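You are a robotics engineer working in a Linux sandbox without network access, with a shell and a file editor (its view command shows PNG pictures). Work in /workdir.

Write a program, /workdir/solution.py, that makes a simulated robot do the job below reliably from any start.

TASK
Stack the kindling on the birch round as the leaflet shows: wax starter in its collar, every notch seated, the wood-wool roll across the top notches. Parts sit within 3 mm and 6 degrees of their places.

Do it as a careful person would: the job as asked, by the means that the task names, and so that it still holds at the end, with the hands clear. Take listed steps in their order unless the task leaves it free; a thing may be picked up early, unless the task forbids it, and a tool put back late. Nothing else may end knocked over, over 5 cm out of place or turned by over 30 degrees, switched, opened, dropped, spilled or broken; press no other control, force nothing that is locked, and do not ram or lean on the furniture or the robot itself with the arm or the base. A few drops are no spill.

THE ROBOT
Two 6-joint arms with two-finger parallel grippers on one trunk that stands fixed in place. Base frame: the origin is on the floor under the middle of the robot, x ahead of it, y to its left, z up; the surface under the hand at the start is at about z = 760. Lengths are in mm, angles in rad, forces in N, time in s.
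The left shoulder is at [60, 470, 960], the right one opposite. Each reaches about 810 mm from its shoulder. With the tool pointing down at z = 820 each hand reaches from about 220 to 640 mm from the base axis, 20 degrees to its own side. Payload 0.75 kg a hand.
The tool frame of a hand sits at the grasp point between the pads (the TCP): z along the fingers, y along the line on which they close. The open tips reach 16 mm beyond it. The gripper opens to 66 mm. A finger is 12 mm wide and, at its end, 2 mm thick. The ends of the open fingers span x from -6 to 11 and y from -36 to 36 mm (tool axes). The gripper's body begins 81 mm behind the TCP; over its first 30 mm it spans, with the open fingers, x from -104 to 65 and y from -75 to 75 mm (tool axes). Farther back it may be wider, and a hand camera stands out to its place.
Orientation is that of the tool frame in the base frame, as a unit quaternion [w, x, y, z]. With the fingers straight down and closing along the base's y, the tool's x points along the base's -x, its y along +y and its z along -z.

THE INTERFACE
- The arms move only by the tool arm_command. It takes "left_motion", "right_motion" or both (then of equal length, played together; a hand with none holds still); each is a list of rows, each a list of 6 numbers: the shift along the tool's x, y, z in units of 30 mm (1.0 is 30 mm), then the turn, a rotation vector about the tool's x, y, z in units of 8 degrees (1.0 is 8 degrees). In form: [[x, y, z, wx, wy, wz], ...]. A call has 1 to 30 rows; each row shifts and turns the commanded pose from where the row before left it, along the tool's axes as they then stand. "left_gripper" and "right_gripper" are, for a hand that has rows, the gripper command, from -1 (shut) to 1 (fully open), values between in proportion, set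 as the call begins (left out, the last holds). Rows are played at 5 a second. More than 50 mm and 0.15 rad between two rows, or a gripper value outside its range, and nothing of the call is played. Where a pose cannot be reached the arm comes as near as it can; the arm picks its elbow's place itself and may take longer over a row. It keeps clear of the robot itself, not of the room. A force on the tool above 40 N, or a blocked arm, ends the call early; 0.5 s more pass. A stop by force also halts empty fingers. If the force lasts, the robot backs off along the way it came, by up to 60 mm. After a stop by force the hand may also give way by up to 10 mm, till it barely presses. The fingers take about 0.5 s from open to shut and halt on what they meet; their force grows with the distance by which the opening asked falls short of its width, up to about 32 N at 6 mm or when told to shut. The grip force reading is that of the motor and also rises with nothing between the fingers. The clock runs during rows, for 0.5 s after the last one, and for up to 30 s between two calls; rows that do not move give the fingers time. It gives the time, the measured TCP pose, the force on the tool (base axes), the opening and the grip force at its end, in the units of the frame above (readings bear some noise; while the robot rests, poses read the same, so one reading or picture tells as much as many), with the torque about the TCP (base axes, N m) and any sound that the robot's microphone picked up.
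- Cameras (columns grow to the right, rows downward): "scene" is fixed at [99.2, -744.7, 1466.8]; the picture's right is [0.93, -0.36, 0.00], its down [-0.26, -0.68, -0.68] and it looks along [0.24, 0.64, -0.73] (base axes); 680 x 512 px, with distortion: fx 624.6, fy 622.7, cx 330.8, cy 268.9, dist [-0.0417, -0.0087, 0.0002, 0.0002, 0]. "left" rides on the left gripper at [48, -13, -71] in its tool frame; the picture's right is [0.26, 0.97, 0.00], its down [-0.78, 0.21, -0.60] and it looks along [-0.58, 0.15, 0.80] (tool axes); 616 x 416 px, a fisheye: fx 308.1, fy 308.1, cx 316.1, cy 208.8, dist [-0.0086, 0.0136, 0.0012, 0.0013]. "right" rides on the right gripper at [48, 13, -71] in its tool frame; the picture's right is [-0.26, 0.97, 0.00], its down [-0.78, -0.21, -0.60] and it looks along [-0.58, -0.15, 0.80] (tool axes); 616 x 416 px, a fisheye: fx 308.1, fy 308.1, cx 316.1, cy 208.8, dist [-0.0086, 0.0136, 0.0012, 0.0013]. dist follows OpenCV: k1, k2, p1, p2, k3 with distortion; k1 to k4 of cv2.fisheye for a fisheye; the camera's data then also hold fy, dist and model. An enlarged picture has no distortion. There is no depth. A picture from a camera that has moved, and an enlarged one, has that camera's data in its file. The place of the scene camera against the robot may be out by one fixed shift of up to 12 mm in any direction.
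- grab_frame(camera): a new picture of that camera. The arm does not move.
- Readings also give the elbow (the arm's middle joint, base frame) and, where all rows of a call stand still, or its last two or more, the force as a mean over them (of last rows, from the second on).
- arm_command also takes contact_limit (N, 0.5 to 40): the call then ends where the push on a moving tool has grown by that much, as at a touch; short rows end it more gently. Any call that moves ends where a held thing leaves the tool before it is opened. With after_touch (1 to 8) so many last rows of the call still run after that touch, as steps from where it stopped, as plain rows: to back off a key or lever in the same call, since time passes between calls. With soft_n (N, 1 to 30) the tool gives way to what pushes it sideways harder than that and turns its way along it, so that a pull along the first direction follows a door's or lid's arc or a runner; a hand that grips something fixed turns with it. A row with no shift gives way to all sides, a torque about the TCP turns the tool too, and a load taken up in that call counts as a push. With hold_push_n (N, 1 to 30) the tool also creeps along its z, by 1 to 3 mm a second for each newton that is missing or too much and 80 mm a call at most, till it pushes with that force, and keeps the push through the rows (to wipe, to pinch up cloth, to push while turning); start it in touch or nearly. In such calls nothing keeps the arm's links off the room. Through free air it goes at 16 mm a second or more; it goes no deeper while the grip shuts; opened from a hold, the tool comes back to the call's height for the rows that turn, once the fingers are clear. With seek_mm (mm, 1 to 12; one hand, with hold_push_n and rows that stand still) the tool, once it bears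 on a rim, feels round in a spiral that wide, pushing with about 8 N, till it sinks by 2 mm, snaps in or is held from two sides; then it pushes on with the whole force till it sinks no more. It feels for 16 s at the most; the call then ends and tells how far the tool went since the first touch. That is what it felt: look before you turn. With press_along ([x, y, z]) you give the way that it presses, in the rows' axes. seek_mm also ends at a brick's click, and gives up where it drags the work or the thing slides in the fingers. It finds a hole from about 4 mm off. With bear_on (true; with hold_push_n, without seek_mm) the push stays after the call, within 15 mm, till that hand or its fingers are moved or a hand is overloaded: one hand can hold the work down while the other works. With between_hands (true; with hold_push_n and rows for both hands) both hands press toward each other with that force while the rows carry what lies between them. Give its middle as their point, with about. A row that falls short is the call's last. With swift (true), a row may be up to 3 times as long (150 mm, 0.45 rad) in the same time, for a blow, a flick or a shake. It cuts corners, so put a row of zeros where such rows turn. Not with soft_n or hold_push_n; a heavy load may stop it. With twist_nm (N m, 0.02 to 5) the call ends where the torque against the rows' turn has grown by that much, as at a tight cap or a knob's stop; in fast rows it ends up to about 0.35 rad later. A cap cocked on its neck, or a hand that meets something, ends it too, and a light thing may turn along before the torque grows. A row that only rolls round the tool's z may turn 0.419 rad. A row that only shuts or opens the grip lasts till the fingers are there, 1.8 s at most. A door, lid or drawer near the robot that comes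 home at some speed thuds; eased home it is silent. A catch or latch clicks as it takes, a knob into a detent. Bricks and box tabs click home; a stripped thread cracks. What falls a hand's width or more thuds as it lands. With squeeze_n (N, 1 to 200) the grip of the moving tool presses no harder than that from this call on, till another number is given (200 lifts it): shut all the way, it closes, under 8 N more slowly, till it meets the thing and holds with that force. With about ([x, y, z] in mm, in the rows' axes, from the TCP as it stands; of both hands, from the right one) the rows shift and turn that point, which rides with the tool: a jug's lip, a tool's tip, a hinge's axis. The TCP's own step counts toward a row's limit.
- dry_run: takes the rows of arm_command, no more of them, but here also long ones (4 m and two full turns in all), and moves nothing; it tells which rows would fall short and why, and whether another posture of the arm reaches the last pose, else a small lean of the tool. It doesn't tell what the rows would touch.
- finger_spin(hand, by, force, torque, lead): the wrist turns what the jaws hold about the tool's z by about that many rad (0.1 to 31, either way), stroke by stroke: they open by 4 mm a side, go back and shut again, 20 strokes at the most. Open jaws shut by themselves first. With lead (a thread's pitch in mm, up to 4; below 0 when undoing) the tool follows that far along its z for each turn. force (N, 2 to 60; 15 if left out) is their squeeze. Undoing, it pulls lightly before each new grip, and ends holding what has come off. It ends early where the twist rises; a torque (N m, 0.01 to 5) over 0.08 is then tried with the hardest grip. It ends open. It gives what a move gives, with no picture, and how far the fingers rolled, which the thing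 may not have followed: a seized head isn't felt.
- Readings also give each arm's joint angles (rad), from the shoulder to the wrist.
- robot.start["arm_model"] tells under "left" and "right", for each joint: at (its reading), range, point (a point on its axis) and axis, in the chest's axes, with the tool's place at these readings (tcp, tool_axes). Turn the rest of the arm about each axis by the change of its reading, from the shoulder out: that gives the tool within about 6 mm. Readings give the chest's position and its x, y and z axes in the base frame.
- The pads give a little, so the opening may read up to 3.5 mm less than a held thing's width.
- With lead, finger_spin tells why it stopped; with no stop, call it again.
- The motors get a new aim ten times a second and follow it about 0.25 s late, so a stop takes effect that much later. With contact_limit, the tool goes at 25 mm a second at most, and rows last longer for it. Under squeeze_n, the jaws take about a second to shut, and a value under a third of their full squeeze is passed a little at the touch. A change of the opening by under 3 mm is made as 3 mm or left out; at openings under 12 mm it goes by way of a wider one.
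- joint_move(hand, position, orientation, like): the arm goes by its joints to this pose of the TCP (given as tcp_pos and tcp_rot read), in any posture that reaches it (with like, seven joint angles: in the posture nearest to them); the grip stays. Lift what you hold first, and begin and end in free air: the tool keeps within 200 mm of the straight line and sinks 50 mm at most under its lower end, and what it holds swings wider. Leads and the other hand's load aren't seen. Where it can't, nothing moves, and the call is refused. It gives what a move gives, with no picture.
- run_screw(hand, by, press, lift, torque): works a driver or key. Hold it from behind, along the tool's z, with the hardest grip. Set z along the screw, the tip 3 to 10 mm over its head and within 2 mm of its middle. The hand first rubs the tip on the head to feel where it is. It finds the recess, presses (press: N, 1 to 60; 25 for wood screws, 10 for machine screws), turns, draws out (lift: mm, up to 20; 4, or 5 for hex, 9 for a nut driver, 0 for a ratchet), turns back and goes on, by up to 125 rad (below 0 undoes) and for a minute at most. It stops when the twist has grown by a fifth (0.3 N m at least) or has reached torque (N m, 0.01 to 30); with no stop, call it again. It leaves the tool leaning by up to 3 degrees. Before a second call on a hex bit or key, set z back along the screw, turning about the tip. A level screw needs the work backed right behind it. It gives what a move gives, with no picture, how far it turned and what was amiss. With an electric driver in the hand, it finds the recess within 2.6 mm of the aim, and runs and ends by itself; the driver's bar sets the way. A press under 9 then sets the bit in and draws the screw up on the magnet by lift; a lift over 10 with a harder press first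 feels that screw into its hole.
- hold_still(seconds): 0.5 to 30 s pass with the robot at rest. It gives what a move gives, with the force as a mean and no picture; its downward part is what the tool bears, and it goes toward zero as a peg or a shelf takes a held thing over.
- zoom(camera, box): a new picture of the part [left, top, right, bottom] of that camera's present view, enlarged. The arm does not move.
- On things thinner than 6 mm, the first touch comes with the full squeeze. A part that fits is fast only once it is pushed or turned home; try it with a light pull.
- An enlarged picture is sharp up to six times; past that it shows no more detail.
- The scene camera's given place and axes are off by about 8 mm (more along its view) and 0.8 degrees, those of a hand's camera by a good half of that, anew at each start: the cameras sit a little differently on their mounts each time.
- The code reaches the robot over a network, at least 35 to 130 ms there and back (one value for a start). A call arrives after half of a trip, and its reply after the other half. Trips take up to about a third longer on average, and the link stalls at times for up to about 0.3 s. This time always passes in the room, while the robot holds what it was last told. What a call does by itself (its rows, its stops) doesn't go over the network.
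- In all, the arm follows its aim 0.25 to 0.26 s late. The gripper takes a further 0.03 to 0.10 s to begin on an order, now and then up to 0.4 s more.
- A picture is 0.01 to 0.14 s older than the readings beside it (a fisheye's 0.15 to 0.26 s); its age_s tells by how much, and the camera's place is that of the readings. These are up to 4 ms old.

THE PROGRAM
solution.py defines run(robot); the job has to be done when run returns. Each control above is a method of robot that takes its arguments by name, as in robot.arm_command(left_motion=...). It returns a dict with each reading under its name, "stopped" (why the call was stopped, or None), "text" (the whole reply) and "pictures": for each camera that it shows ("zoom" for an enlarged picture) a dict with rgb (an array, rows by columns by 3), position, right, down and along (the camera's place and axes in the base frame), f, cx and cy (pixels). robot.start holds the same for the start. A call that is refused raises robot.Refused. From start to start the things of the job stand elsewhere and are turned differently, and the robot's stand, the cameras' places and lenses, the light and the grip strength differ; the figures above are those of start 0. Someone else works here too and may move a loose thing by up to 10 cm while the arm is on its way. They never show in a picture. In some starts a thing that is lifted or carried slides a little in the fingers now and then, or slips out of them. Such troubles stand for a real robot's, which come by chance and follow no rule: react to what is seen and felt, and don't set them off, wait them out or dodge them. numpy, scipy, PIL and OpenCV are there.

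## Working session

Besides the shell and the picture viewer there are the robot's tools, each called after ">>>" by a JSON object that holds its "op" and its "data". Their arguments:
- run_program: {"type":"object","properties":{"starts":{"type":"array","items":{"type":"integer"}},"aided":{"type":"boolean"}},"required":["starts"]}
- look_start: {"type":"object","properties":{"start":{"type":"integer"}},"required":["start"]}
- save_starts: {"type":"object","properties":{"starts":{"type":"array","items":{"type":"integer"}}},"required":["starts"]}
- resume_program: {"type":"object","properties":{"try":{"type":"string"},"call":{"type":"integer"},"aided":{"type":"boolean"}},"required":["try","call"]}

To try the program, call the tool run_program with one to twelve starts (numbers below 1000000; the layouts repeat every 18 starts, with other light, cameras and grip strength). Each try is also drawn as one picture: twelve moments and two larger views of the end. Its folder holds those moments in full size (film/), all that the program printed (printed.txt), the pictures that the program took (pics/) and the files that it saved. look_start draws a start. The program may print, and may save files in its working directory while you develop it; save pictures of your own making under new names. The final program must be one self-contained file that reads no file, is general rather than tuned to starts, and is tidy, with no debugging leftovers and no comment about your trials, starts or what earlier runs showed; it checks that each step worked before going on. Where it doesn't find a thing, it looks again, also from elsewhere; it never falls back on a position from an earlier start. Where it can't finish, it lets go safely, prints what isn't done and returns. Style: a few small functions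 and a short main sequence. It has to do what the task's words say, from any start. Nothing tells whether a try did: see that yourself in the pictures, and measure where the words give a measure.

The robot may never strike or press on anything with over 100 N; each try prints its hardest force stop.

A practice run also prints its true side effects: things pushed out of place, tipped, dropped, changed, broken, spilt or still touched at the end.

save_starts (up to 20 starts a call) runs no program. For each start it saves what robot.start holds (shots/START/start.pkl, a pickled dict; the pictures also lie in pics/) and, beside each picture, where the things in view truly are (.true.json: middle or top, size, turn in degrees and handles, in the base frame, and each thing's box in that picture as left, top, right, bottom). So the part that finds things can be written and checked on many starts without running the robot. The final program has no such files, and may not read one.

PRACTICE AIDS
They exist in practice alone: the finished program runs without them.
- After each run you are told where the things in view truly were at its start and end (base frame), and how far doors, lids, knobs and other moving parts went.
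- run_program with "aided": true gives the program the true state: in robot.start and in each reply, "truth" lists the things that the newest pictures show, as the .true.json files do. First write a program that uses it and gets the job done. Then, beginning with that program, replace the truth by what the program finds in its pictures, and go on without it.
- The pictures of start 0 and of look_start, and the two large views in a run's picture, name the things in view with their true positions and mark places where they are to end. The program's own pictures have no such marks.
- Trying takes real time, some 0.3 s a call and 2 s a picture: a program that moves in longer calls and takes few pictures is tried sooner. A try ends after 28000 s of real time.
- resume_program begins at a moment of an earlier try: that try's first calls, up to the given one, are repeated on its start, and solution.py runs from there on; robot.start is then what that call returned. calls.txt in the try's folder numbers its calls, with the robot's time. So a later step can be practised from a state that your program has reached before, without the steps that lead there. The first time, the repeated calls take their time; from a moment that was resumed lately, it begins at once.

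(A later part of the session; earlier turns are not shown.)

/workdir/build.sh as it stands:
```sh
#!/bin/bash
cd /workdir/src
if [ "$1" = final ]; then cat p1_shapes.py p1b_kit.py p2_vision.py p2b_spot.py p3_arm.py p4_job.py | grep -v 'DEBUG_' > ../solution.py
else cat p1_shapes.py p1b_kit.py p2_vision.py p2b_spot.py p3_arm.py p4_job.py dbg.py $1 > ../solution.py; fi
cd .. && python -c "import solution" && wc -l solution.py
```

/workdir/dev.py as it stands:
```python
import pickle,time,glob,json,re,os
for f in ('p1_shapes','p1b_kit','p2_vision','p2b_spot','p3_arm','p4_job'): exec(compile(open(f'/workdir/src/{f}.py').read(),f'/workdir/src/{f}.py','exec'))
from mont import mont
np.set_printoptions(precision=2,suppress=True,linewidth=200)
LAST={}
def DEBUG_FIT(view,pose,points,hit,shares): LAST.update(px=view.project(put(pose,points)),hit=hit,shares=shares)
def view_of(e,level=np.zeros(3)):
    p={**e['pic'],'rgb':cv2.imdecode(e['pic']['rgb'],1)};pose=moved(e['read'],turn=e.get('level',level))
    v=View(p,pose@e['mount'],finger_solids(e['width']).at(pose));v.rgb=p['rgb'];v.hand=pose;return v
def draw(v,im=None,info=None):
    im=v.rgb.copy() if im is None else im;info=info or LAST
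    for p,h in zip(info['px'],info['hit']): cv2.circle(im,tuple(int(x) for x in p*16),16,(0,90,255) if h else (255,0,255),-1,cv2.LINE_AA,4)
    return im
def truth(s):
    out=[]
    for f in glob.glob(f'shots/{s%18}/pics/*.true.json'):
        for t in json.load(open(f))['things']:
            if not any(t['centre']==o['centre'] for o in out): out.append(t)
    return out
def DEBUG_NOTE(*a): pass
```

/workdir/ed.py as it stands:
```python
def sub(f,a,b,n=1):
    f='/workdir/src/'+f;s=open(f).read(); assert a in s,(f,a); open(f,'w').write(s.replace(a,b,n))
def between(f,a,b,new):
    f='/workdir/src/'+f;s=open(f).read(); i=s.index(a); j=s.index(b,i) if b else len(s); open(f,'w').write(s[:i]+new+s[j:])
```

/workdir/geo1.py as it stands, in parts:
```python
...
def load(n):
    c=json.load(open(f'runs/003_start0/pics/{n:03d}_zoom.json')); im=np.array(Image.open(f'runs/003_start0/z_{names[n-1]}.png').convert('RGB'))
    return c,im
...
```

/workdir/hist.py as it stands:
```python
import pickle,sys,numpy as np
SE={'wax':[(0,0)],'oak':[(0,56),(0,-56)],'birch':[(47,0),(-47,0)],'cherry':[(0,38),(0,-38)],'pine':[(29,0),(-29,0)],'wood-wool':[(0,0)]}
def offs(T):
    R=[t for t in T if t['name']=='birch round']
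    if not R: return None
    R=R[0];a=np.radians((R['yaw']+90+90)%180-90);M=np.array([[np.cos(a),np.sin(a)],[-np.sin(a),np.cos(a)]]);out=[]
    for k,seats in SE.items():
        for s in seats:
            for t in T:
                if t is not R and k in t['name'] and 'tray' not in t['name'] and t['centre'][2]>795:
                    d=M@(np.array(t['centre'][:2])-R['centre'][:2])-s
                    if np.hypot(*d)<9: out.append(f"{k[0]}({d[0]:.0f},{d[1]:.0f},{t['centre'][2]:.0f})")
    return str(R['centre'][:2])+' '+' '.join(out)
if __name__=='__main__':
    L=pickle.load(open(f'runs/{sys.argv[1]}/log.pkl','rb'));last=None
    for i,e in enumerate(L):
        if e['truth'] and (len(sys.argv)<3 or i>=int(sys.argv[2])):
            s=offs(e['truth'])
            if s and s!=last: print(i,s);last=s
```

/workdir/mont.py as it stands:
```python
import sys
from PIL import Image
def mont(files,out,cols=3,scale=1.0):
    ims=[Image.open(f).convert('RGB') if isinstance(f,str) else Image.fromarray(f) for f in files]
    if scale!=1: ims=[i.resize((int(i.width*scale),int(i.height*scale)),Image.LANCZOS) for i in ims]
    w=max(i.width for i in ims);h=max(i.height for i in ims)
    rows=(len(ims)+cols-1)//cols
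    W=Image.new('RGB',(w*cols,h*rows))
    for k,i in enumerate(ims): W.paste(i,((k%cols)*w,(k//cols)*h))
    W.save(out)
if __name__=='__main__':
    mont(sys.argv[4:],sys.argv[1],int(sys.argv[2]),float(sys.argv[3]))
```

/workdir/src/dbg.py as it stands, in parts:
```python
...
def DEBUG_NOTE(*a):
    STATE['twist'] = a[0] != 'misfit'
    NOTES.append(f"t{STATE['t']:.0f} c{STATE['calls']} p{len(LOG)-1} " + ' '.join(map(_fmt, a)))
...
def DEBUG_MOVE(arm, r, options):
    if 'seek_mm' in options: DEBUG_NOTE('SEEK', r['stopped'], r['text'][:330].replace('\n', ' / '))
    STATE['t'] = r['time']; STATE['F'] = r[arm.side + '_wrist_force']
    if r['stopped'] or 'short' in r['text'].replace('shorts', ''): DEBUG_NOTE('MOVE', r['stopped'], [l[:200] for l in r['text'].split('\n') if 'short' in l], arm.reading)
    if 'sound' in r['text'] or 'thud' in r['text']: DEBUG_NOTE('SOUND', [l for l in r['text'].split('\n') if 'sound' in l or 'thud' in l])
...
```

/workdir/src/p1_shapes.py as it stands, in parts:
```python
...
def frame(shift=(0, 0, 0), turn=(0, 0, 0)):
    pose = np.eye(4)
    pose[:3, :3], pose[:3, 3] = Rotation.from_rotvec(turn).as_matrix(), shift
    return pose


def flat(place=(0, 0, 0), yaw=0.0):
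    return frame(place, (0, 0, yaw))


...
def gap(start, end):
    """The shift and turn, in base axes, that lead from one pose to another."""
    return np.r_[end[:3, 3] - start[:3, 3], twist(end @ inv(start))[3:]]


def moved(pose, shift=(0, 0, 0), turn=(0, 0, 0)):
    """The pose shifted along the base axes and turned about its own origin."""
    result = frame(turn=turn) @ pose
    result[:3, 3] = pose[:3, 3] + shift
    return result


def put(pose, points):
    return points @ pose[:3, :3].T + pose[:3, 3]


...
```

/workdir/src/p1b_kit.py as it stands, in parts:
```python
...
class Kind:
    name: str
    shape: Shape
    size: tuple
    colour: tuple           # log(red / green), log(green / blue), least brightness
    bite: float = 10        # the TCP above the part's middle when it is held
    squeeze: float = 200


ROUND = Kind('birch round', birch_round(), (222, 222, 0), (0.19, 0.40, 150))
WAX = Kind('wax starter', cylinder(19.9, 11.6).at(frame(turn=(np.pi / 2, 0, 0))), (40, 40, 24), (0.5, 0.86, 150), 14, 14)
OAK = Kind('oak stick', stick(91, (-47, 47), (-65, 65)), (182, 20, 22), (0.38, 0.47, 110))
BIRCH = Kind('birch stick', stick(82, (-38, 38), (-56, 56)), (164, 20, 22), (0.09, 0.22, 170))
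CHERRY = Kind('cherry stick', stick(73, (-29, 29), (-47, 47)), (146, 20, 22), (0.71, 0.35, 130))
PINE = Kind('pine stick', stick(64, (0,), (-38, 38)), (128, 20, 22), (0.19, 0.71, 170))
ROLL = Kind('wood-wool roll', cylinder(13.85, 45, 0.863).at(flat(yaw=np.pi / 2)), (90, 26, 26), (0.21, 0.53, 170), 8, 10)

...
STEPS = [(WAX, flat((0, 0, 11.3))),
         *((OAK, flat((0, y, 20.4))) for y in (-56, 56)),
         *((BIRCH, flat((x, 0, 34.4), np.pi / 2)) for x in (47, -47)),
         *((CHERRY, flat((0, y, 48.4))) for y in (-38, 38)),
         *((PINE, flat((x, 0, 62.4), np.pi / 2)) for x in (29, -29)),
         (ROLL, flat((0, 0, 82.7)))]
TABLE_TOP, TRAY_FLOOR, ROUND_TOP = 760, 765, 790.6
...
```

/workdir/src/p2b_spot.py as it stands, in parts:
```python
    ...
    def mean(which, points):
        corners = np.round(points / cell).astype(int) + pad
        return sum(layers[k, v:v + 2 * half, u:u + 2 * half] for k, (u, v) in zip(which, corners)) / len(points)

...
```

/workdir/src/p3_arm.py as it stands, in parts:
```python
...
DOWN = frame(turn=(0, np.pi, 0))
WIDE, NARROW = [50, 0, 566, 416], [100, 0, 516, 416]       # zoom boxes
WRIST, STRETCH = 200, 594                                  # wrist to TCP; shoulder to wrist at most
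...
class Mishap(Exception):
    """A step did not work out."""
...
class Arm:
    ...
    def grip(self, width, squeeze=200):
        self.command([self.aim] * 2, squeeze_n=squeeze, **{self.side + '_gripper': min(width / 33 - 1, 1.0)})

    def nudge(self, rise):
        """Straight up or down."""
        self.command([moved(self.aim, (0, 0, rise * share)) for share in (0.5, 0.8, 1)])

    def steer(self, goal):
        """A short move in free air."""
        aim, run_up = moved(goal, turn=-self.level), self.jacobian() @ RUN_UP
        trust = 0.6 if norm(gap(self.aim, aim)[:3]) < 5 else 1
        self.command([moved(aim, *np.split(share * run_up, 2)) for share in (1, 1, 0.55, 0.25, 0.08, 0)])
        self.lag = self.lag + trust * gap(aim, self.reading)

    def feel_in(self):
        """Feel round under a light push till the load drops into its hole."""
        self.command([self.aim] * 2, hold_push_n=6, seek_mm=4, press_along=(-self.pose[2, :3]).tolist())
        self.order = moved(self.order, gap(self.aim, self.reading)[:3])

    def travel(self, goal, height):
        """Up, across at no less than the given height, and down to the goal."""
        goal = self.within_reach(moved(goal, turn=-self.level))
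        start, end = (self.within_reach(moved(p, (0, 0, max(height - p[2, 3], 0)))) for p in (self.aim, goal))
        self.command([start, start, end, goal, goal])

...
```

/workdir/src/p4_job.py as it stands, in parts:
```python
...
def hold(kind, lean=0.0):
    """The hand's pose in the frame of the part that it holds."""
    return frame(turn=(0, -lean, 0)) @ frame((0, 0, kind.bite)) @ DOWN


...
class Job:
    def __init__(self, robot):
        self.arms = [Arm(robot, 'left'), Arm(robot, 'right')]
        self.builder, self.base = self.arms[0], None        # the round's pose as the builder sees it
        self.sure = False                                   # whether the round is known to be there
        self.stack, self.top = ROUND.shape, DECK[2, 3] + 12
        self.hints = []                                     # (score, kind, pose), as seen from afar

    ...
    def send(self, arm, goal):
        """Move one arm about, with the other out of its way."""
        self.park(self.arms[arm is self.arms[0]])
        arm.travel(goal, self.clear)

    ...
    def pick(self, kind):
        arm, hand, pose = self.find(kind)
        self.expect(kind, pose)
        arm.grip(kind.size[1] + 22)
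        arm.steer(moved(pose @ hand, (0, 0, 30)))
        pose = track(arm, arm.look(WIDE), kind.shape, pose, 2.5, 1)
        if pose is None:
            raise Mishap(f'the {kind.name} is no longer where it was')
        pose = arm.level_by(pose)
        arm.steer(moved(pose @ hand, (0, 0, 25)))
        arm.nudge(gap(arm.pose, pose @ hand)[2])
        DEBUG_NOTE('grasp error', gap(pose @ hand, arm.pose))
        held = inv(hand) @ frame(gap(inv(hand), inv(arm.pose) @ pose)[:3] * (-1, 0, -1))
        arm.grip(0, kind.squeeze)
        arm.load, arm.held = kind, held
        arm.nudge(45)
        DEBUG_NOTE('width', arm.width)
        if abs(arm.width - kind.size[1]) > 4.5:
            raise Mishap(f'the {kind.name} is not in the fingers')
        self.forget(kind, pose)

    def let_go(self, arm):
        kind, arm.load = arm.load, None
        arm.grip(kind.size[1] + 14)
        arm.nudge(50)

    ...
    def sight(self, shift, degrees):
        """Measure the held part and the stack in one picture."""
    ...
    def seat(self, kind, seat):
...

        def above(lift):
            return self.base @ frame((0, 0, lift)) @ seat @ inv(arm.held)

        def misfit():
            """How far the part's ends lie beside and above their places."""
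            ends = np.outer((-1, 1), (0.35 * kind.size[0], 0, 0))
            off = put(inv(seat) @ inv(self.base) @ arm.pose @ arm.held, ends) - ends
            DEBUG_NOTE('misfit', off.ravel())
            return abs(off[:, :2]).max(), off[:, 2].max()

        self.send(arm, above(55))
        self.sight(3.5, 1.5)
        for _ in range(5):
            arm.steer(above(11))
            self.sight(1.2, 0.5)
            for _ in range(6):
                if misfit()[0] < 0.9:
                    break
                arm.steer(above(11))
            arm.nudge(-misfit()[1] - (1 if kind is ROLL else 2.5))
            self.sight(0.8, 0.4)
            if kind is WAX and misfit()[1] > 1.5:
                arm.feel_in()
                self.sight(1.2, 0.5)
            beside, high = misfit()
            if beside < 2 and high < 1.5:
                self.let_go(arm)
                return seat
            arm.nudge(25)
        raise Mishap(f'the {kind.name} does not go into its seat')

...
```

```bash
cd /workdir && grep -v -E "held|recog" runs/013_start0/notes.txt | uniq | cut -c1-330 | sed -n 2,30p; echo; grep -v -E "held|recog" runs/013_start11/notes.txt | uniq | cut -c1-250 | sed -n 3,18p; echo; grep -h -E "MISHAP|SEEK|MOVE|SOUND" runs/013_start{2,4,5,6}/notes.txt | cut -c1-200; for s in 2 4 5 6; do python hist.py 013_start$s | tail -1; done
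```

```text
t43 c22 p8 track 0.96 [1.0 0.2 0.2 0.3 -0.4 0.0]
t46 c24 p8 grasp error [1.0 0.6 -0.4 -0.2 0.1 0.1]
t49 c26 p8 width 38.90
t52 c28 p9 track 0.84 [-0.8 -5.0 3.5 -1.1 0.3 0.0]
t54 c30 p10 track 0.91 [-0.8 0.3 0.1 -0.1 0.2 0.2]
t54 c30 p10 misfit [0.1 -0.6 9.1 0.1 -0.7 10.6]
t56 c32 p11 track 0.89 [0.7 0.1 0.2 0.1 -0.1 -0.1]
t56 c32 p11 misfit [2.5 -0.2 3.7 2.4 -0.2 5.5]
t56 c33 p11 SEEK None time: 73.2 / left_tcp_pos: [298.3, 421.5, 988.3] / left_tcp_rot: [-0.002, -0.002, 1.0, -0.007] / left_wrist_force: [0.7, -0.4, 0.2] / left_mean force: [0.92, -0.29, -0.17] / left_wrist_torque: [0.0, -0.02, 0.04] / left_grip_width: 66.0 / left_grip_force: 0.0 / left_joint angles: [0.188, -0.351, 0.0, 2.171, 
t73 c34 p12 track 0.90 [-2.0 -1.4 -0.2 -0.1 0.1 0.1]
t73 c34 p12 misfit [4.9 0.1 2.0 4.6 -0.7 6.0]
t76 c37 p13 track 0.87 [0.3 -0.4 -1.3 0.3 0.0 0.0]
t76 c37 p13 misfit [2.1 9.2 11.4 2.0 9.3 9.9]
t79 c38 p13 misfit [-0.9 0.7 10.3 -0.9 0.6 10.2]
t81 c39 p13 misfit [0.4 0.3 11.8 0.4 0.3 11.9]
t82 c41 p14 track 0.80 [0.2 0.1 1.0 -0.1 -0.1 0.1]
t82 c41 p14 misfit [2.9 -0.6 3.2 2.8 -0.6 5.2]
t82 c42 p14 SEEK None time: 99.0 / left_tcp_pos: [298.1, 421.4, 988.5] / left_tcp_rot: [-0.002, -0.002, 1.0, -0.007] / left_wrist_force: [0.0, 0.4, -0.1] / left_mean force: [0.48, -0.15, -0.11] / left_wrist_torque: [0.0, -0.01, 0.02] / left_grip_width: 66.0 / left_grip_force: 0.1 / left_joint angles: [0.188, -0.353, 0.0, 2.171, 
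t99 c43 p15 track 0.91 [-0.0 -0.3 0.1 0.0 -0.1 0.1]
t99 c43 p15 misfit [2.5 -0.7 3.9 2.4 -0.1 6.0]
t102 c46 p16 track 0.89 [0.5 -1.3 -2.4 -0.2 0.1 -0.2]
t102 c46 p16 misfit [2.1 -0.1 10.0 2.1 -0.1 10.1]
t105 c47 p16 misfit [0.9 0.6 12.4 0.9 0.6 12.5]
t106 c48 p16 misfit [-0.4 -0.2 9.9 -0.4 -0.1 9.8]
t108 c50 p17 track 0.89 [-0.5 1.5 1.6 0.3 0.1 0.0]
t108 c50 p17 misfit [1.4 -1.7 4.2 1.4 -1.6 4.2]
t108 c51 p17 SEEK None time: 124.9 / left_tcp_pos: [298.0, 421.4, 988.2] / left_tcp_rot: [-0.002, -0.002, 1.0, -0.007] / left_wrist_force: [0.2, -0.5, 0.6] / left_mean force: [0.25, -0.04, 0.29] / left_wrist_torque: [-0.02, 0.01, 0.01] / left_grip_width: 66.0 / left_grip_force: 0.0 / left_joint angles: [0.188, -0.353, 0.0, 2.173
t125 c52 p18 track 0.90 [-0.5 -1.7 -0.1 -0.0 0.2 0.1]
t125 c52 p18 misfit [2.8 -0.9 2.9 2.7 -0.6 5.3]

t46 c24 p8 grasp error [0.6 -0.2 0.3 -0.2 0.1 0.1]
t50 c26 p8 width 38.40
t53 c28 p9 track 0.91 [0.6 -2.2 -0.3 -0.3 -0.1 -0.3]
t55 c30 p10 track 0.93 [0.5 0.1 -0.0 -0.2 0.1 -0.2]
t55 c30 p10 misfit [-0.2 -0.2 14.0 -0.2 -0.2 14.2]
t57 c32 p11 track 0.92 [0.6 0.4 0.1 -0.0 0.2 0.1]
t57 c32 p11 misfit [1.3 -0.3 2.8 1.3 -0.1 3.4]
t57 c33 p11 SEEK None time: 74.1 / left_tcp_pos: [297.2, 423.0, 988.0] / left_tcp_rot: [-0.001, -0.001, 1.0, -0.01] / left_wrist_force: [1.2, 0.8, 1.1] / left_mean force: [0.83, -0.34, -0.18] / left_wrist_torque: [0.0, -0.03, 0.03] / left_grip_width:
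t74 c34 p12 track 0.95 [1.0 1.6 -0.1 -0.1 -0.0 -0.9]
t74 c34 p12 misfit [-2.1 -1.4 2.1 -2.3 -1.1 5.2]
t78 c37 p13 track 0.90 [-4.7 -5.2 0.3 0.0 0.0 -0.1]
t78 c37 p13 misfit [6.0 -1.1 5.1 6.0 -1.2 5.6]
t80 c38 p13 misfit [-0.0 -0.6 9.3 -0.0 -0.5 9.3]
t81 c40 p14 track 0.90 [-0.3 -0.1 -0.2 0.1 0.1 -0.1]
t81 c40 p14 misfit [-0.2 -0.9 2.6 -0.2 -0.6 2.5]
t81 c41 p14 SEEK None time: 98.5 / left_tcp_pos: [297.1, 423.1, 988.3] / left_tcp_rot: [-0.001, -0.001, 1.0, -0.01] / left_wrist_force: [0.5, 0.1, -0.3] / left_mean force: [0.44, -0.14, -0.12] / left_wrist_torque: [-0.02, 0.01, 0.01] / left_grip_widt

t203 c128 p35 MOVE stopped in row 3 (right hand): the held thing left the tool; the commanded pose is now the measured one [] [343 -270 819 yaw 179 tilt 178.9]
t203 c128 p35 MISHAP the right arm stopped in row 3 (right hand): the held thing left the tool; the commanded pose is now the measured one
t371 c236 p61 MOVE stopped in row 3 (right hand): the held thing left the tool; the commanded pose is now the measured one [] [350 -158 815 yaw -180 tilt 178.8]
t371 c236 p61 MISHAP the right arm stopped in row 3 (right hand): the held thing left the tool; the commanded pose is now the measured one
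t172 c108 p29 MOVE stopped in row 4 (right hand): the held thing left the tool; the commanded pose is now the measured one [] [369 -180 893 yaw 177 tilt 176.0]
t172 c108 p29 MISHAP the right arm stopped in row 4 (right hand): the held thing left the tool; the commanded pose is now the measured one
t188 c119 p31 MOVE stopped in row 4 (right hand): the held thing left the tool; the commanded pose is now the measured one [] [363 -184 889 yaw 177 tilt 176.0]
t188 c119 p31 MISHAP the right arm stopped in row 4 (right hand): the held thing left the tool; the commanded pose is now the measured one
78 [411.0, 117.0] w(-1,0,802) o(1,0,811) o(1,-0,811) b(1,-2,825) b(1,-1,825) c(2,-1,839) c(1,-1,839) p(1,-1,853) p(1,0,853) w(3,-0,873)
82 [388.0, 121.0] w(-0,1,802) o(1,0,811) o(-0,-0,811) b(1,-0,825) b(1,0,825) c(1,1,839) c(-0,1,839) p(1,2,853) p(1,2,853) w(1,2,873)
78 [390.0, 222.0] w(1,1,802) o(1,1,811) o(1,1,811) b(1,1,825) b(1,1,825) c(1,0,839) c(2,1,839) p(1,1,853) p(2,2,853) w(2,1,873)
75 [395.0, 237.0] w(0,1,802) o(1,0,811) o(0,-0,811) b(1,0,825) b(1,1,825) c(1,1,839) c(2,-0,839) p(2,-0,853) p(2,-0,853) w(2,-1,873)
```

```bash
cd /workdir && cat > bias.py <<'EOF'
from dev import *
import sys
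NM={WAX:'wax',OAK:'oak',BIRCH:'birch stick',CHERRY:'cherry',PINE:'pine',ROLL:'roll'}
def trueoff(T,j,sign):
    R=[t for t in T if t['name']=='birch round'][0];a=np.radians((R['yaw']+180)%180-90);B=flat((*R['centre'][:2],ROUND_TOP),a);k,s=STEPS[j]
    c=[(inv(B)@np.r_[t['centre'],1])[:3]-s[:3,3] for t in T if NM[k] in t['name']];return min(c,key=norm)
A=[]
for run in sys.argv[1:]:
    L=pickle.load(open(f'runs/{run}/log.pkl','rb'));N=open(f'runs/{run}/notes.txt').read().split('\n')
    P=[int(n.split()[2][1:]) for n in N if ' check ' in n]
    if len(P)!=10: continue
    rows=[]
    for j,p in enumerate(P):
        k,s=STEPS[j];e,c=L[p],L[p-1]
        m=lambda part,base:(inv(base)@part)[:3,3]-s[:3,3]
        try: rows.append(np.r_[m(c['fits'][0]['pose'],c['fits'][-1]['pose'])[:2],trueoff(c['truth'],j,1)[:2],m(e['fits'][-1]['pose'],e['fits'][0]['pose'])[:2],trueoff(e['truth'],j,1)[:2],trueoff(L[P[-1]]['truth'],j,1)[:2]])
        except Exception as x: rows.append(np.full(10,np.nan))
    A.append(np.array(rows)*np.tile([1,1 if e['side']=='left' else -1],5))
A=np.array(A);print(len(A),'runs; columns: contact meas, contact true, check meas, check true, final true (x, y*side)')
for j in range(10): print(STEPS[j][0].name[:6].ljust(6),np.nanmean(A[:,j],0).round(1),'sd',np.nanstd(A[:,j],0).round(1)[[0,1,8,9]])
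EOF
python bias.py 013_start{2,4,5,6} 011_start{3,13}; grep -E "misfit|check|STEP" runs/013_start2/notes.txt | uniq | tail -22 | cut -c1-100
```

```text
6 runs; columns: contact meas, contact true, check meas, check true, final true (x, y*side)
wax st [ 0.1  0.6  0.3  0.4 -0.2  0.3  0.3  0.4 -0.   0.7] sd [0.3 0.3 0.5 0.5]
oak st [-0.   0.1 -0.   0.   0.   0.1 -0.   0.2  0.1  0.4] sd [0.6 0.4 0.7 0.5]
oak st [ 0.6 -0.   0.9  0.1  0.7 -0.   1.   0.1  0.7  0.4] sd [0.1 0.4 0.5 0.5]
birch  [0.4 0.1 0.9 0.3 0.4 0.1 0.7 0.3 0.7 0.3] sd [0.2 0.5 0.5 1. ]
birch  [0.2 0.3 0.6 0.5 0.5 0.2 0.6 0.5 0.7 0.7] sd [0.3 0.5 0.6 0.7]
cherry [0.3 0.1 0.5 0.6 0.4 0.  0.5 0.6 0.8 0.3] sd [0.3 0.4 0.8 0.8]
cherry [0.8 0.2 0.6 0.7 0.8 0.3 0.6 0.9 1.3 0.3] sd [0.5 0.3 0.3 0.7]
pine s [0.6 0.4 0.5 0.8 0.6 0.3 0.7 0.7 1.  0.5] sd [0.3 0.8 0.6 0.8]
pine s [0.4 0.1 0.6 0.3 0.7 0.  1.1 0.7 1.1 0.3] sd [0.4 0.5 0.6 1. ]
wood-w [ 0.7 -0.1  1.1 -0.   0.6  0.3  1.1  0.5  1.1  0.5] sd [0.8 0.5 1.3 1. ]
t355 c214 p55 misfit [-3.9 1.9 11.0 -3.9 1.9 10.7]
t358 c215 p55 misfit [-1.0 -0.4 13.0 -1.0 -0.4 12.9]
t360 c216 p55 misfit [-0.4 -0.8 11.5 -0.4 -1.0 11.6]
t362 c217 p55 misfit [-0.3 0.1 11.0 -0.3 -0.1 11.3]
t363 c219 p56 misfit [0.6 -0.3 0.1 0.6 -0.4 1.0]
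t367 c222 p57 check cherry stick 0.92 [0.6 -0.3 0.4 -0.1 -0.3 -0.0]
t367 c222 p57 STEP pine stick
t423 c254 p64 misfit [2.1 1.0 14.7 2.1 0.1 13.9]
t425 c255 p64 misfit [-0.5 -0.1 10.3 -0.5 0.0 10.4]
t426 c257 p65 misfit [-0.0 0.5 0.4 -0.0 0.7 0.2]
t429 c260 p66 check pine stick 0.93 [0.1 0.4 0.8 0.4 0.2 0.2]
t429 c260 p66 STEP pine stick
t452 c274 p70 misfit [-0.7 -4.0 10.7 -0.7 -4.6 10.8]
t454 c275 p70 misfit [-0.7 -0.5 10.6 -0.7 -0.3 10.5]
t456 c277 p71 misfit [-0.4 0.1 -0.3 -0.4 0.1 -0.3]
t459 c280 p72 check pine stick 0.86 [-0.5 -0.0 -0.4 0.2 -0.1 -0.1]
t459 c280 p72 STEP wood-wool roll
t481 c294 p76 misfit [-0.7 -0.8 16.6 -0.7 -1.2 15.0]
t484 c295 p76 misfit [1.4 0.9 10.2 1.4 1.0 10.4]
t486 c296 p76 misfit [-0.3 -0.1 10.9 -0.3 -0.1 11.0]
t487 c298 p77 misfit [1.9 0.4 0.6 1.9 -0.6 1.0]
t490 c301 p78 check wood-wool roll 0.89 [1.9 -0.1 0.7 -0.0 -0.3 -0.5]
```

```bash
cd /workdir && python - <<'EOF'
from ed import *
sub('p1b_kit.py',"    bite: float = 10        # the TCP above the part's middle when it is held\n    squeeze: float = 200\n","    squeeze: float = 200\n    pinch: float = 0        # how far above its middle the pads take it\n")
sub('p1b_kit.py',"(0.5, 0.86, 150), 14, 14)","(0.5, 0.86, 150), 14, 8)")
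sub('p1b_kit.py',"(0.21, 0.53, 170), 8, 10)","(0.21, 0.53, 170), 10)")
sub('p4_job.py',"    return frame(turn=(0, -lean, 0)) @ frame((0, 0, kind.bite)) @ DOWN\n","    return frame((0, 0, kind.pinch), (0, -lean, 0)) @ DOWN @ frame(-PAD)\n")
sub('p3_arm.py',"WIDE, NARROW =","PAD = np.array([3, 0, 10])                                 # where the pads hold best, in the tool frame\nWIDE, NARROW =")
between('p3_arm.py','    def feel_in(self):','    def travel','')
between('p4_job.py',"        def above(lift):","        raise Mishap(f'the {kind.name} does not go into","""        def above(lift):
            return self.base @ frame((*-self.drift, lift)) @ seat @ inv(arm.held)

        def misfit(goal):
            \"\"\"How far the part's ends lie beside and above where the goal would have them.\"\"\"
            ends = np.outer((-1, 1), (0.35 * kind.size[0], 0, 0))
            off = put(inv(self.base) @ arm.pose @ arm.held, ends) - put(inv(self.base) @ goal @ arm.held, ends)
            DEBUG_NOTE('misfit', off.ravel())
            return off

        self.send(arm, above(55))
        self.sight(3.5, 1.5)
        for attempt in range(6):
            arm.steer(above(11))
            self.sight(1.2, 0.5)
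            for _ in range(6):
                if abs(misfit(above(0))[:, :2]).max() < 0.8:
                    break
                arm.steer(above(11))
            arm.nudge(-misfit(above(0))[:, 2].max() - (1 if kind is ROLL else 2.5))
            self.sight(0.8, 0.4)
            off = misfit(self.base @ seat @ inv(arm.held))
            self.drift = (self.drift + 0.3 * off.mean(0)[:2]).clip(-1, 1)
            DEBUG_NOTE('landed', attempt, off.ravel(), self.drift)
            if abs(off[:, :2]).max() < 1.3 + 0.15 * attempt and off[:, 2].max() < 2:
                self.let_go(arm)
                return seat
            arm.nudge(25)
""")
sub('p4_job.py',"        self.hints = []  ","        self.drift = np.zeros(2)                            # how parts tend to land beside their aim\n        self.hints = []  ")
sub('p4_job.py',"""        held = inv(hand) @ frame(gap(inv(hand), inv(arm.pose) @ pose)[:3] * (-1, 0, -1))
        arm.grip(0, kind.squeeze)
        arm.load, arm.held = kind, held
""","""        arm.grip(0, kind.squeeze)
        DEBUG_NOTE('after grip', gap(pose @ hand, arm.pose))
        arm.load, arm.held = kind, moved(inv(hand), gap(inv(hand), inv(arm.pose) @ pose)[:3] * (1, 0, 1))
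""")
sub('dbg.py',"a[0] != 'misfit'","a[0] not in ('misfit', 'landed')")
sub('dbg.py',"    if 'seek_mm' in options: DEBUG_NOTE('SEEK', r['stopped'], r['text'][:330].replace('\\n', ' / '))\n","")
EOF
./build.sh
```

```text
881 solution.py
```

>>> {"op": "run_program", "data": {"starts": [0,11,10,14,15,7], "aided": true}}

```text
start 0: the program ran to its end; ended at 485 s after 310 calls; force stops 0; side effects: none; picture: runs/014_start0/film.png
truly, at the start (base frame, mm): birch round middle [388.0, -73.0, 784.0], turned -94.0 degrees; notched oak stick middle [373.0, 317.0, 776.0], turned 177.0 degrees; notched oak stick middle [370.0, -415.0, 776.0], turned -180.0 degrees; notched birch stick middle [370.0, -468.0, 776.0], turned -180.0 degrees; notched birch stick middle [368.0, 211.0, 776.0], turned 177.0 degrees; notched cherry stick middle [371.0, 264.0, 776.0], turned 177.0 degrees; notched cherry stick middle [370.0, -309.0, 776.0], turned -180.0 degrees; notched pine stick middle [370.0, -362.0, 776.0], turned -180.0 degrees; notched pine stick middle [366.0, 158.0, 776.0], turned 177.0 degrees; wax starter middle [333.0, 103.0, 777.0], turned 87.0 degrees; wood-wool roll middle [370.0, -254.0, 779.0], turned 90.0 degrees; green kindling tray middle [368.0, 209.0, 765.0], turned -93.0 degrees; black kindling tray middle [370.0, -360.0, 765.0], turned -90.0 degrees; kindling leaflet middle [648.0, -92.0, 893.0], turned -85.0 degrees; teaspoon middle [590.0, -440.0, 767.0], turned 170.0 degrees
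truly, at the end (base frame, mm): birch round middle [387.0, -75.0, 784.0], turned -94.0 degrees; notched oak stick middle [384.0, -132.0, 811.0], turned -4.0 degrees; notched oak stick middle [391.0, -20.0, 811.0], turned 176.0 degrees; notched birch stick middle [434.0, -80.0, 825.0], turned -94.0 degrees; notched birch stick middle [340.0, -74.0, 825.0], turned 86.0 degrees; notched cherry stick middle [384.0, -115.0, 839.0], turned -4.0 degrees; notched cherry stick middle [389.0, -39.0, 839.0], turned 176.0 degrees; notched pine stick middle [357.0, -76.0, 853.0], turned -94.0 degrees; notched pine stick middle [415.0, -80.0, 853.0], turned 86.0 degrees; wax starter middle [386.0, -76.0, 802.0], turned 73.0 degrees; wood-wool roll middle [385.0, -78.0, 873.0], turned 86.0 degrees; green shorts middle [393.0, 528.0, 792.0], its own corners (two of the hem, then the upper outer ends) [[400.0, 573.0, 768.0], [394.0, 470.0, 767.0], [382.0, 479.0, 793.0], [348.0, 481.0, 767.0]], the middle of its top edge [403.0, 440.0, 803.0], 27% lying open; black kindling tray middle [370.0, -360.0, 765.0], turned -90.0 degrees; flat shorts basket middle [380.0, 515.0, 775.0], turned 90.0 degrees; green kindling tray middle [368.0, 209.0, 765.0], turned -93.0 degrees; orange t-shirt middle [366.0, -676.0, 803.0], its own corners (two of the hem, then the upper outer ends) [[409.0, -595.0, 768.0], [436.0, -762.0, 778.0], [383.0, -740.0, 767.0], [366.0, -641.0, 767.0]], the middle of its top edge [308.0, -763.0, 773.0], 19% lying open
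truly, parts that move: remote power key slides from 0 (shut) to 2 (open) mm: -0 at the start, -0 to -0 on the way, -0 at the end; left table drawer slides from 0 (shut) to 330 (open) mm: 0 at the start, 0 to 0 on the way, 0 at the end; remote channel key slides from 0 (shut) to 2 (open) mm: -0 at the start, -0 to -0 on the way, -0 at the end; right table drawer slides from 0 (shut) to 330 (open) mm: 0 at the start, 0 to 0 on the way, 0 at the end; remote louder key slides from 0 (shut) to 2 (open) mm: -0 at the start, -0 to -0 on the way, -0 at the end; remote quieter key slides from 0 (shut) to 2 (open) mm: -0 at the start, -0 to -0 on the way, -0 at the end
real 528 s steps 10 mishaps 0

start 11: the program ran to its end; ended at 506 s after 305 calls; force stops 0; side effects: none; picture: runs/014_start11/film.png
truly, at the start (base frame, mm): birch round middle [427.0, -118.0, 784.0], turned -86.0 degrees; notched oak stick middle [420.0, 268.0, 776.0], turned -180.0 degrees; notched oak stick middle [424.0, -468.0, 776.0], turned -178.0 degrees; notched birch stick middle [425.0, -521.0, 776.0], turned -178.0 degrees; notched birch stick middle [420.0, 162.0, 776.0], turned -180.0 degrees; notched cherry stick middle [420.0, 215.0, 776.0], turned -180.0 degrees; notched cherry stick middle [420.0, -362.0, 776.0], turned -178.0 degrees; notched pine stick middle [422.0, -415.0, 776.0], turned -178.0 degrees; notched pine stick middle [420.0, 109.0, 776.0], turned -180.0 degrees; wax starter middle [390.0, 53.0, 777.0], turned 90.0 degrees; wood-wool roll middle [418.0, -307.0, 779.0], turned 92.0 degrees; green kindling tray middle [420.0, 160.0, 765.0], turned -90.0 degrees; black kindling tray middle [422.0, -413.0, 765.0], turned -88.0 degrees;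 kindling leaflet middle [687.0, -81.0, 893.0], turned -98.0 degrees; remote power key middle [600.0, 222.0, 784.0], slid to -0.0 (shut 0.0, open 2.0); right table drawer middle [460.0, -450.0, 650.0], slid to 0.0 (shut 0.0, open 330.0)
truly, at the end (base frame, mm): birch round middle [424.0, -122.0, 784.0], turned -86.0 degrees; notched oak stick middle [420.0, -66.0, 811.0], turned 4.0 degrees; notched oak stick middle [428.0, -178.0, 811.0], turned -176.0 degrees; notched birch stick middle [472.0, -120.0, 825.0], turned -86.0 degrees; notched birch stick middle [378.0, -126.0, 825.0], turned 94.0 degrees; notched cherry stick middle [422.0, -85.0, 839.0], turned 3.0 degrees; notched cherry stick middle [427.0, -160.0, 839.0], turned -176.0 degrees; notched pine stick middle [395.0, -124.0, 853.0], turned -87.0 degrees; notched pine stick middle [453.0, -121.0, 853.0], turned 94.0 degrees; wax starter middle [423.0, -122.0, 802.0], turned 76.0 degrees; wood-wool roll middle [424.0, -122.0, 873.0], turned 94.0 degrees; green shorts middle [443.0, 478.0, 792.0], its own corners (two of the hem, then the upper outer ends) [[450.0, 522.0, 768.0], [444.0, 419.0, 767.0], [432.0, 429.0, 793.0], [398.0, 430.0, 767.0]], the middle of its top edge [453.0, 390.0, 803.0], 27% lying open; black kindling tray middle [422.0, -413.0, 765.0], turned -88.0 degrees; flat shorts basket middle [430.0, 465.0, 775.0], turned 90.0 degrees; green kindling tray middle [420.0, 160.0, 765.0], turned -90.0 degrees; right table drawer middle [460.0, -450.0, 650.0], slid to 0.0 (shut 0.0, open 330.0)
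truly, parts that move: remote power key slides from 0 (shut) to 2 (open) mm: -0 at the start, -0 to -0 on the way, -0 at the end; right table drawer slides from 0 (shut) to 330 (open) mm: 0 at the start, 0 to 0 on the way, 0 at the end; left table drawer slides from 0 (shut) to 330 (open) mm: 0 at the start, 0 to 0 on the way, 0 at the end; remote louder key slides from 0 (shut) to 2 (open) mm: -0 at the start, -0 to -0 on the way, -0 at the end; remote channel key slides from 0 (shut) to 2 (open) mm: -0 at the start, -0 to -0 on the way, -0 at the end
real 523 s steps 10 mishaps 0

start 10: the program ran to its end; ended at 512 s after 319 calls; force stops 0; side effects: none; picture: runs/014_start10/film.png
truly, at the start (base frame, mm): birch round middle [411.0, -66.0, 784.0], turned -92.0 degrees; notched oak stick middle [370.0, 318.0, 776.0], turned -180.0 degrees; notched oak stick middle [354.0, -410.0, 776.0], turned -179.0 degrees; notched birch stick middle [355.0, -463.0, 776.0], turned -179.0 degrees; notched birch stick middle [370.0, 212.0, 776.0], turned -180.0 degrees; notched cherry stick middle [370.0, 265.0, 776.0], turned -180.0 degrees; notched cherry stick middle [352.0, -304.0, 776.0], turned -179.0 degrees; notched pine stick middle [353.0, -357.0, 776.0], turned -179.0 degrees; notched pine stick middle [370.0, 159.0, 776.0], turned -180.0 degrees; wax starter middle [340.0, 103.0, 777.0], turned 90.0 degrees; wood-wool roll middle [351.0, -249.0, 779.0], turned 91.0 degrees; green kindling tray middle [370.0, 210.0, 765.0], turned -90.0 degrees; black kindling tray middle [353.0, -355.0, 765.0], turned -89.0 degrees; teaspoon middle [590.0, -440.0, 767.0], turned 170.0 degrees; remote power key middle [550.0, 272.0, 784.0],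 slid to -0.0 (shut 0.0, open 2.0); mug middle [600.0, -560.0, 807.0], turned -120.0 degrees
truly, at the end (base frame, mm): birch round middle [405.0, -76.0, 784.0], turned -92.0 degrees; notched oak stick middle [406.0, -21.0, 811.0], turned -2.0 degrees; notched oak stick middle [402.0, -133.0, 811.0], turned 178.0 degrees; notched birch stick middle [450.0, -79.0, 825.0], turned -92.0 degrees; notched birch stick middle [356.0, -76.0, 825.0], turned 88.0 degrees; notched cherry stick middle [402.0, -115.0, 839.0], turned -2.0 degrees; notched cherry stick middle [405.0, -39.0, 839.0], turned 178.0 degrees; notched pine stick middle [375.0, -77.0, 853.0], turned -92.0 degrees; notched pine stick middle [433.0, -78.0, 853.0], turned 88.0 degrees; wax starter middle [405.0, -76.0, 802.0], turned 76.0 degrees; wood-wool roll middle [402.0, -78.0, 873.0], turned 88.0 degrees; black kindling tray middle [353.0, -355.0, 765.0], turned -89.0 degrees; green shorts middle [393.0, 528.0, 792.0], its own corners (two of the hem, then the upper outer ends) [[400.0, 572.0, 768.0], [394.0, 469.0, 767.0], [382.0, 479.0, 793.0], [348.0, 480.0, 767.0]], the middle of its top edge [403.0, 440.0, 803.0], 27% lying open; flat shorts basket middle [380.0, 515.0, 775.0], turned 90.0 degrees; green kindling tray middle [370.0, 210.0, 765.0], turned -90.0 degrees; orange t-shirt middle [366.0, -676.0, 803.0], its own corners (two of the hem, then the upper outer ends) [[409.0, -595.0, 768.0], [435.0, -763.0, 778.0], [382.0, -741.0, 767.0], [365.0, -641.0, 767.0]], the middle of its top edge [308.0, -764.0, 773.0], 19% lying open
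truly, parts that move: remote power key slides from 0 (shut) to 2 (open) mm: -0 at the start, -0 to -0 on the way, -0 at the end; left table drawer slides from 0 (shut) to 330 (open) mm: 0 at the start, 0 to 0 on the way, 0 at the end; right table drawer slides from 0 (shut) to 330 (open) mm: 0 at the start, 0 to 0 on the way, 0 at the end; remote louder key slides from 0 (shut) to 2 (open) mm: -0 at the start, -0 to -0 on the way, -0 at the end; remote channel key slides from 0 (shut) to 2 (open) mm: -0 at the start, -0 to -0 on the way, -0 at the end
real 535 s steps 10 mishaps 1

start 14: the program ran to its end; ended at 502 s after 316 calls; force stops 0; side effects: none; picture: runs/014_start14/film.png
truly, at the start (base frame, mm): birch round middle [449.0, -123.0, 784.0], turned -85.0 degrees; notched oak stick middle [439.0, 270.0, 776.0], turned 177.0 degrees; notched oak stick middle [420.0, -465.0, 776.0], turned -180.0 degrees; notched birch stick middle [420.0, -518.0, 776.0], turned -180.0 degrees; notched birch stick middle [433.0, 165.0, 776.0], turned 177.0 degrees; notched cherry stick middle [436.0, 217.0, 776.0], turned 177.0 degrees; notched cherry stick middle [420.0, -359.0, 776.0], turned -180.0 degrees; notched pine stick middle [420.0, -412.0, 776.0], turned -180.0 degrees; notched pine stick middle [430.0, 112.0, 776.0], turned 177.0 degrees; wax starter middle [396.0, 58.0, 777.0], turned 87.0 degrees; wood-wool roll middle [420.0, -304.0, 779.0], turned 90.0 degrees; green kindling tray middle [433.0, 163.0, 765.0], turned -93.0 degrees; remote power key middle [600.0, 222.0, 784.0], slid to -0.0 (shut 0.0, open 2.0); black kindling tray middle [420.0, -410.0, 765.0], turned -90.0 degrees; kindling leaflet middle [706.0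, -140.0, 893.0], turned -92.0 degrees; left table drawer middle [460.0, 250.0, 650.0], slid to 0.0 (shut 0.0, open 330.0)
truly, at the end (base frame, mm): birch round middle [449.0, -124.0, 784.0], turned -85.0 degrees; notched oak stick middle [444.0, -68.0, 811.0], turned 5.0 degrees; notched oak stick middle [454.0, -180.0, 811.0], turned -175.0 degrees; notched birch stick middle [496.0, -119.0, 825.0], turned -85.0 degrees; notched birch stick middle [402.0, -127.0, 825.0], turned 95.0 degrees; notched cherry stick middle [446.0, -85.0, 839.0], turned 4.0 degrees; notched cherry stick middle [452.0, -161.0, 839.0], turned -175.0 degrees; notched pine stick middle [478.0, -120.0, 853.0], turned -85.0 degrees; notched pine stick middle [420.0, -125.0, 853.0], turned 95.0 degrees; wax starter middle [450.0, -123.0, 802.0], turned 71.0 degrees; wood-wool roll middle [449.0, -122.0, 873.0], turned 95.0 degrees; green shorts middle [443.0, 478.0, 792.0], its own corners (two of the hem, then the upper outer ends) [[450.0, 523.0, 768.0], [444.0, 420.0, 767.0], [432.0, 429.0, 793.0], [398.0, 431.0, 767.0]], the middle of its top edge [453.0, 390.0, 803.0], 27% lying open; black kindling tray middle [420.0, -410.0, 765.0], turned -90.0 degrees; flat shorts basket middle [430.0, 465.0, 775.0], turned 90.0 degrees; green kindling tray middle [433.0, 163.0, 765.0], turned -93.0 degrees; right table drawer middle [460.0, -450.0, 650.0], slid to 0.0 (shut 0.0, open 330.0)
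truly, parts that move: remote power key slides from 0 (shut) to 2 (open) mm: -0 at the start, -0 to -0 on the way, -0 at the end; left table drawer slides from 0 (shut) to 330 (open) mm: 0 at the start, 0 to 0 on the way, 0 at the end; right table drawer slides from 0 (shut) to 330 (open) mm: 0 at the start, 0 to 0 on the way, 0 at the end; remote channel key slides from 0 (shut) to 2 (open) mm: -0 at the start, -0 to -0 on the way, -0 at the end; remote louder key slides from 0 (shut) to 2 (open) mm: -0 at the start, -0 to -0 on the way, -0 at the end; remote quieter key slides from 0 (shut) to 2 (open) mm: -0 at the start, -0 to -0 on the way, -0 at the end
real 537 s steps 10 mishaps 1

start 15: the program ran to its end; ended at 538 s after 327 calls; force stops 0; side effects: none; picture: runs/014_start15/film.png
truly, at the start (base frame, mm): birch round middle [399.0, -83.0, 784.0], turned -89.0 degrees; notched oak stick middle [356.0, 311.0, 776.0], turned -173.0 degrees; notched oak stick middle [379.0, -416.0, 776.0], turned -177.0 degrees; notched birch stick middle [381.0, -469.0, 776.0], turned -177.0 degrees; notched birch stick middle [370.0, 206.0, 776.0], turned -173.0 degrees; notched cherry stick middle [363.0, 259.0, 776.0], turned -173.0 degrees; notched cherry stick middle [374.0, -310.0, 776.0], turned -177.0 degrees; notched pine stick middle [376.0, -363.0, 776.0], turned -177.0 degrees; notched pine stick middle [377.0, 154.0, 776.0], turned -173.0 degrees; wax starter middle [354.0, 94.0, 777.0], turned 97.0 degrees; wood-wool roll middle [372.0, -255.0, 779.0], turned 93.0 degrees; green kindling tray middle [370.0, 204.0, 765.0], turned -83.0 degrees; kindling leaflet middle [649.0, -60.0, 893.0], turned -91.0 degrees; black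 kindling tray middle [376.0, -361.0, 765.0], turned -87.0 degrees; television remote middle [619.0, 280.0, 772.0], turned 180.0 degrees; left table drawer middle [410.0, 300.0, 650.0], slid to 0.0 (shut 0.0, open 330.0)
truly, at the end (base frame, mm): birch round middle [398.0, -84.0, 784.0], turned -88.0 degrees; notched oak stick middle [396.0, -29.0, 811.0], turned 2.0 degrees; notched oak stick middle [400.0, -141.0, 811.0], turned -178.0 degrees; notched birch stick middle [351.0, -87.0, 825.0], turned -88.0 degrees; notched birch stick middle [445.0, -84.0, 825.0], turned 92.0 degrees; notched cherry stick middle [397.0, -47.0, 839.0], turned 1.0 degrees; notched cherry stick middle [399.0, -123.0, 839.0], turned -179.0 degrees; notched pine stick middle [427.0, -85.0, 853.0], turned -89.0 degrees; notched pine stick middle [369.0, -86.0, 853.0], turned 91.0 degrees; wax starter middle [399.0, -83.0, 802.0], turned 85.0 degrees; wood-wool roll middle [398.0, -84.0, 873.0], turned 91.0 degrees; green shorts middle [393.0, 528.0, 792.0], its own corners (two of the hem, then the upper outer ends) [[400.0, 572.0, 768.0], [394.0, 469.0, 767.0], [382.0, 479.0, 793.0], [348.0, 480.0, 767.0]], the middle of its top edge [403.0, 440.0, 803.0], 27% lying open; black kindling tray middle [376.0, -361.0, 765.0], turned -87.0 degrees; flat shorts basket middle [380.0, 515.0, 775.0], turned 90.0 degrees; orange t-shirt middle [366.0, -676.0, 803.0], its own corners (two of the hem, then the upper outer ends) [[409.0, -595.0, 768.0], [435.0, -763.0, 778.0], [382.0, -741.0, 767.0], [365.0, -641.0, 767.0]], the middle of its top edge [308.0, -764.0, 773.0], 19% lying open; green kindling tray middle [370.0, 204.0, 765.0], turned -83.0 degrees
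truly, parts that move: left table drawer slides from 0 (shut) to 330 (open) mm: 0 at the start, 0 to 0 on the way, 0 at the end; remote power key slides from 0 (shut) to 2 (open) mm: -0 at the start, -0 to -0 on the way, -0 at the end; remote louder key slides from 0 (shut) to 2 (open) mm: -0 at the start, -0 to -0 on the way, -0 at the end; right table drawer slides from 0 (shut) to 330 (open) mm: 0 at the start, 0 to 0 on the way, 0 at the end; remote channel key slides from 0 (shut) to 2 (open) mm: -0 at the start, -0 to -0 on the way, -0 at the end
real 559 s steps 10 mishaps 1

start 7: the program ran to its end; ended at 507 s after 310 calls; force stops 0; side effects: none; picture: runs/014_start7/film.png
truly, at the start (base frame, mm): birch round middle [412.0, 128.0, 784.0], turned -88.0 degrees; notched oak stick middle [370.0, 518.0, 776.0], turned -179.0 degrees; notched oak stick middle [391.0, -212.0, 776.0], turned 180.0 degrees; notched birch stick middle [391.0, -265.0, 776.0], turned 180.0 degrees; notched birch stick middle [371.0, 412.0, 776.0], turned -179.0 degrees; notched cherry stick middle [370.0, 465.0, 776.0], turned -179.0 degrees; notched cherry stick middle [392.0, -106.0, 776.0], turned 180.0 degrees; notched pine stick middle [392.0, -159.0, 776.0], turned 180.0 degrees; notched pine stick middle [372.0, 359.0, 776.0], turned -179.0 degrees; wax starter middle [342.0, 302.0, 777.0], turned 91.0 degrees; wood-wool roll middle [392.0, -51.0, 779.0], turned 90.0 degrees; green kindling tray middle [371.0, 410.0, 765.0], turned -89.0 degrees; black kindling tray middle [392.0, -157.0, 765.0], turned -90.0 degrees; kindling leaflet middle [649.0, 111.0, 893.0], turned -89.0 degrees; remote power key middle [550.0, 472.0, 784.0],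 slid to -0.0 (shut 0.0, open 2.0); remote louder key middle [584.0, 470.0, 784.0], slid to -0.0 (shut 0.0, open 2.0)
truly, at the end (base frame, mm): birch round middle [412.0, 128.0, 784.0], turned -88.0 degrees; notched oak stick middle [414.0, 71.0, 811.0], turned -178.0 degrees; notched oak stick middle [410.0, 183.0, 811.0], turned 2.0 degrees; notched birch stick middle [459.0, 128.0, 825.0], turned -88.0 degrees; notched birch stick middle [365.0, 125.0, 825.0], turned 92.0 degrees; notched cherry stick middle [414.0, 89.0, 839.0], turned -178.0 degrees; notched cherry stick middle [411.0, 165.0, 839.0], turned 2.0 degrees; notched pine stick middle [383.0, 126.0, 853.0], turned -88.0 degrees; notched pine stick middle [441.0, 128.0, 853.0], turned 92.0 degrees; wax starter middle [412.0, 128.0, 802.0], turned 77.0 degrees; wood-wool roll middle [412.0, 127.0, 873.0], turned 92.0 degrees; orange t-shirt middle [366.0, -476.0, 803.0], its own corners (two of the hem, then the upper outer ends) [[409.0, -395.0, 768.0], [435.0, -563.0, 778.0], [382.0, -541.0, 767.0], [365.0, -441.0, 767.0]], the middle of its top edge [308.0, -564.0, 773.0], 19% lying open; green kindling tray middle [371.0, 410.0, 765.0], turned -89.0 degrees; flat t-shirt basket middle [380.0, -465.0, 775.0], turned 90.0 degrees; remote power key middle [550.0, 472.0, 784.0], slid to -0.0 (shut 0.0, open 2.0); remote louder key middle [584.0, 470.0, 784.0], slid to -0.0 (shut 0.0, open 2.0)
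truly, parts that move: remote power key slides from 0 (shut) to 2 (open) mm: -0 at the start, -0 to -0 on the way, -0 at the end; remote louder key slides from 0 (shut) to 2 (open) mm: -0 at the start, -0 to -0 on the way, -0 at the end; remote channel key slides from 0 (shut) to 2 (open) mm: -0 at the start, -0 to -0 on the way, -0 at the end; left table drawer slides from 0 (shut) to 330 (open) mm: 0 at the start, 0 to 0 on the way, 0 at the end; right table drawer slides from 0 (shut) to 330 (open) mm: 0 at the start, 0 to 0 on the way, 0 at the end
real 543 s steps 10 mishaps 0
```

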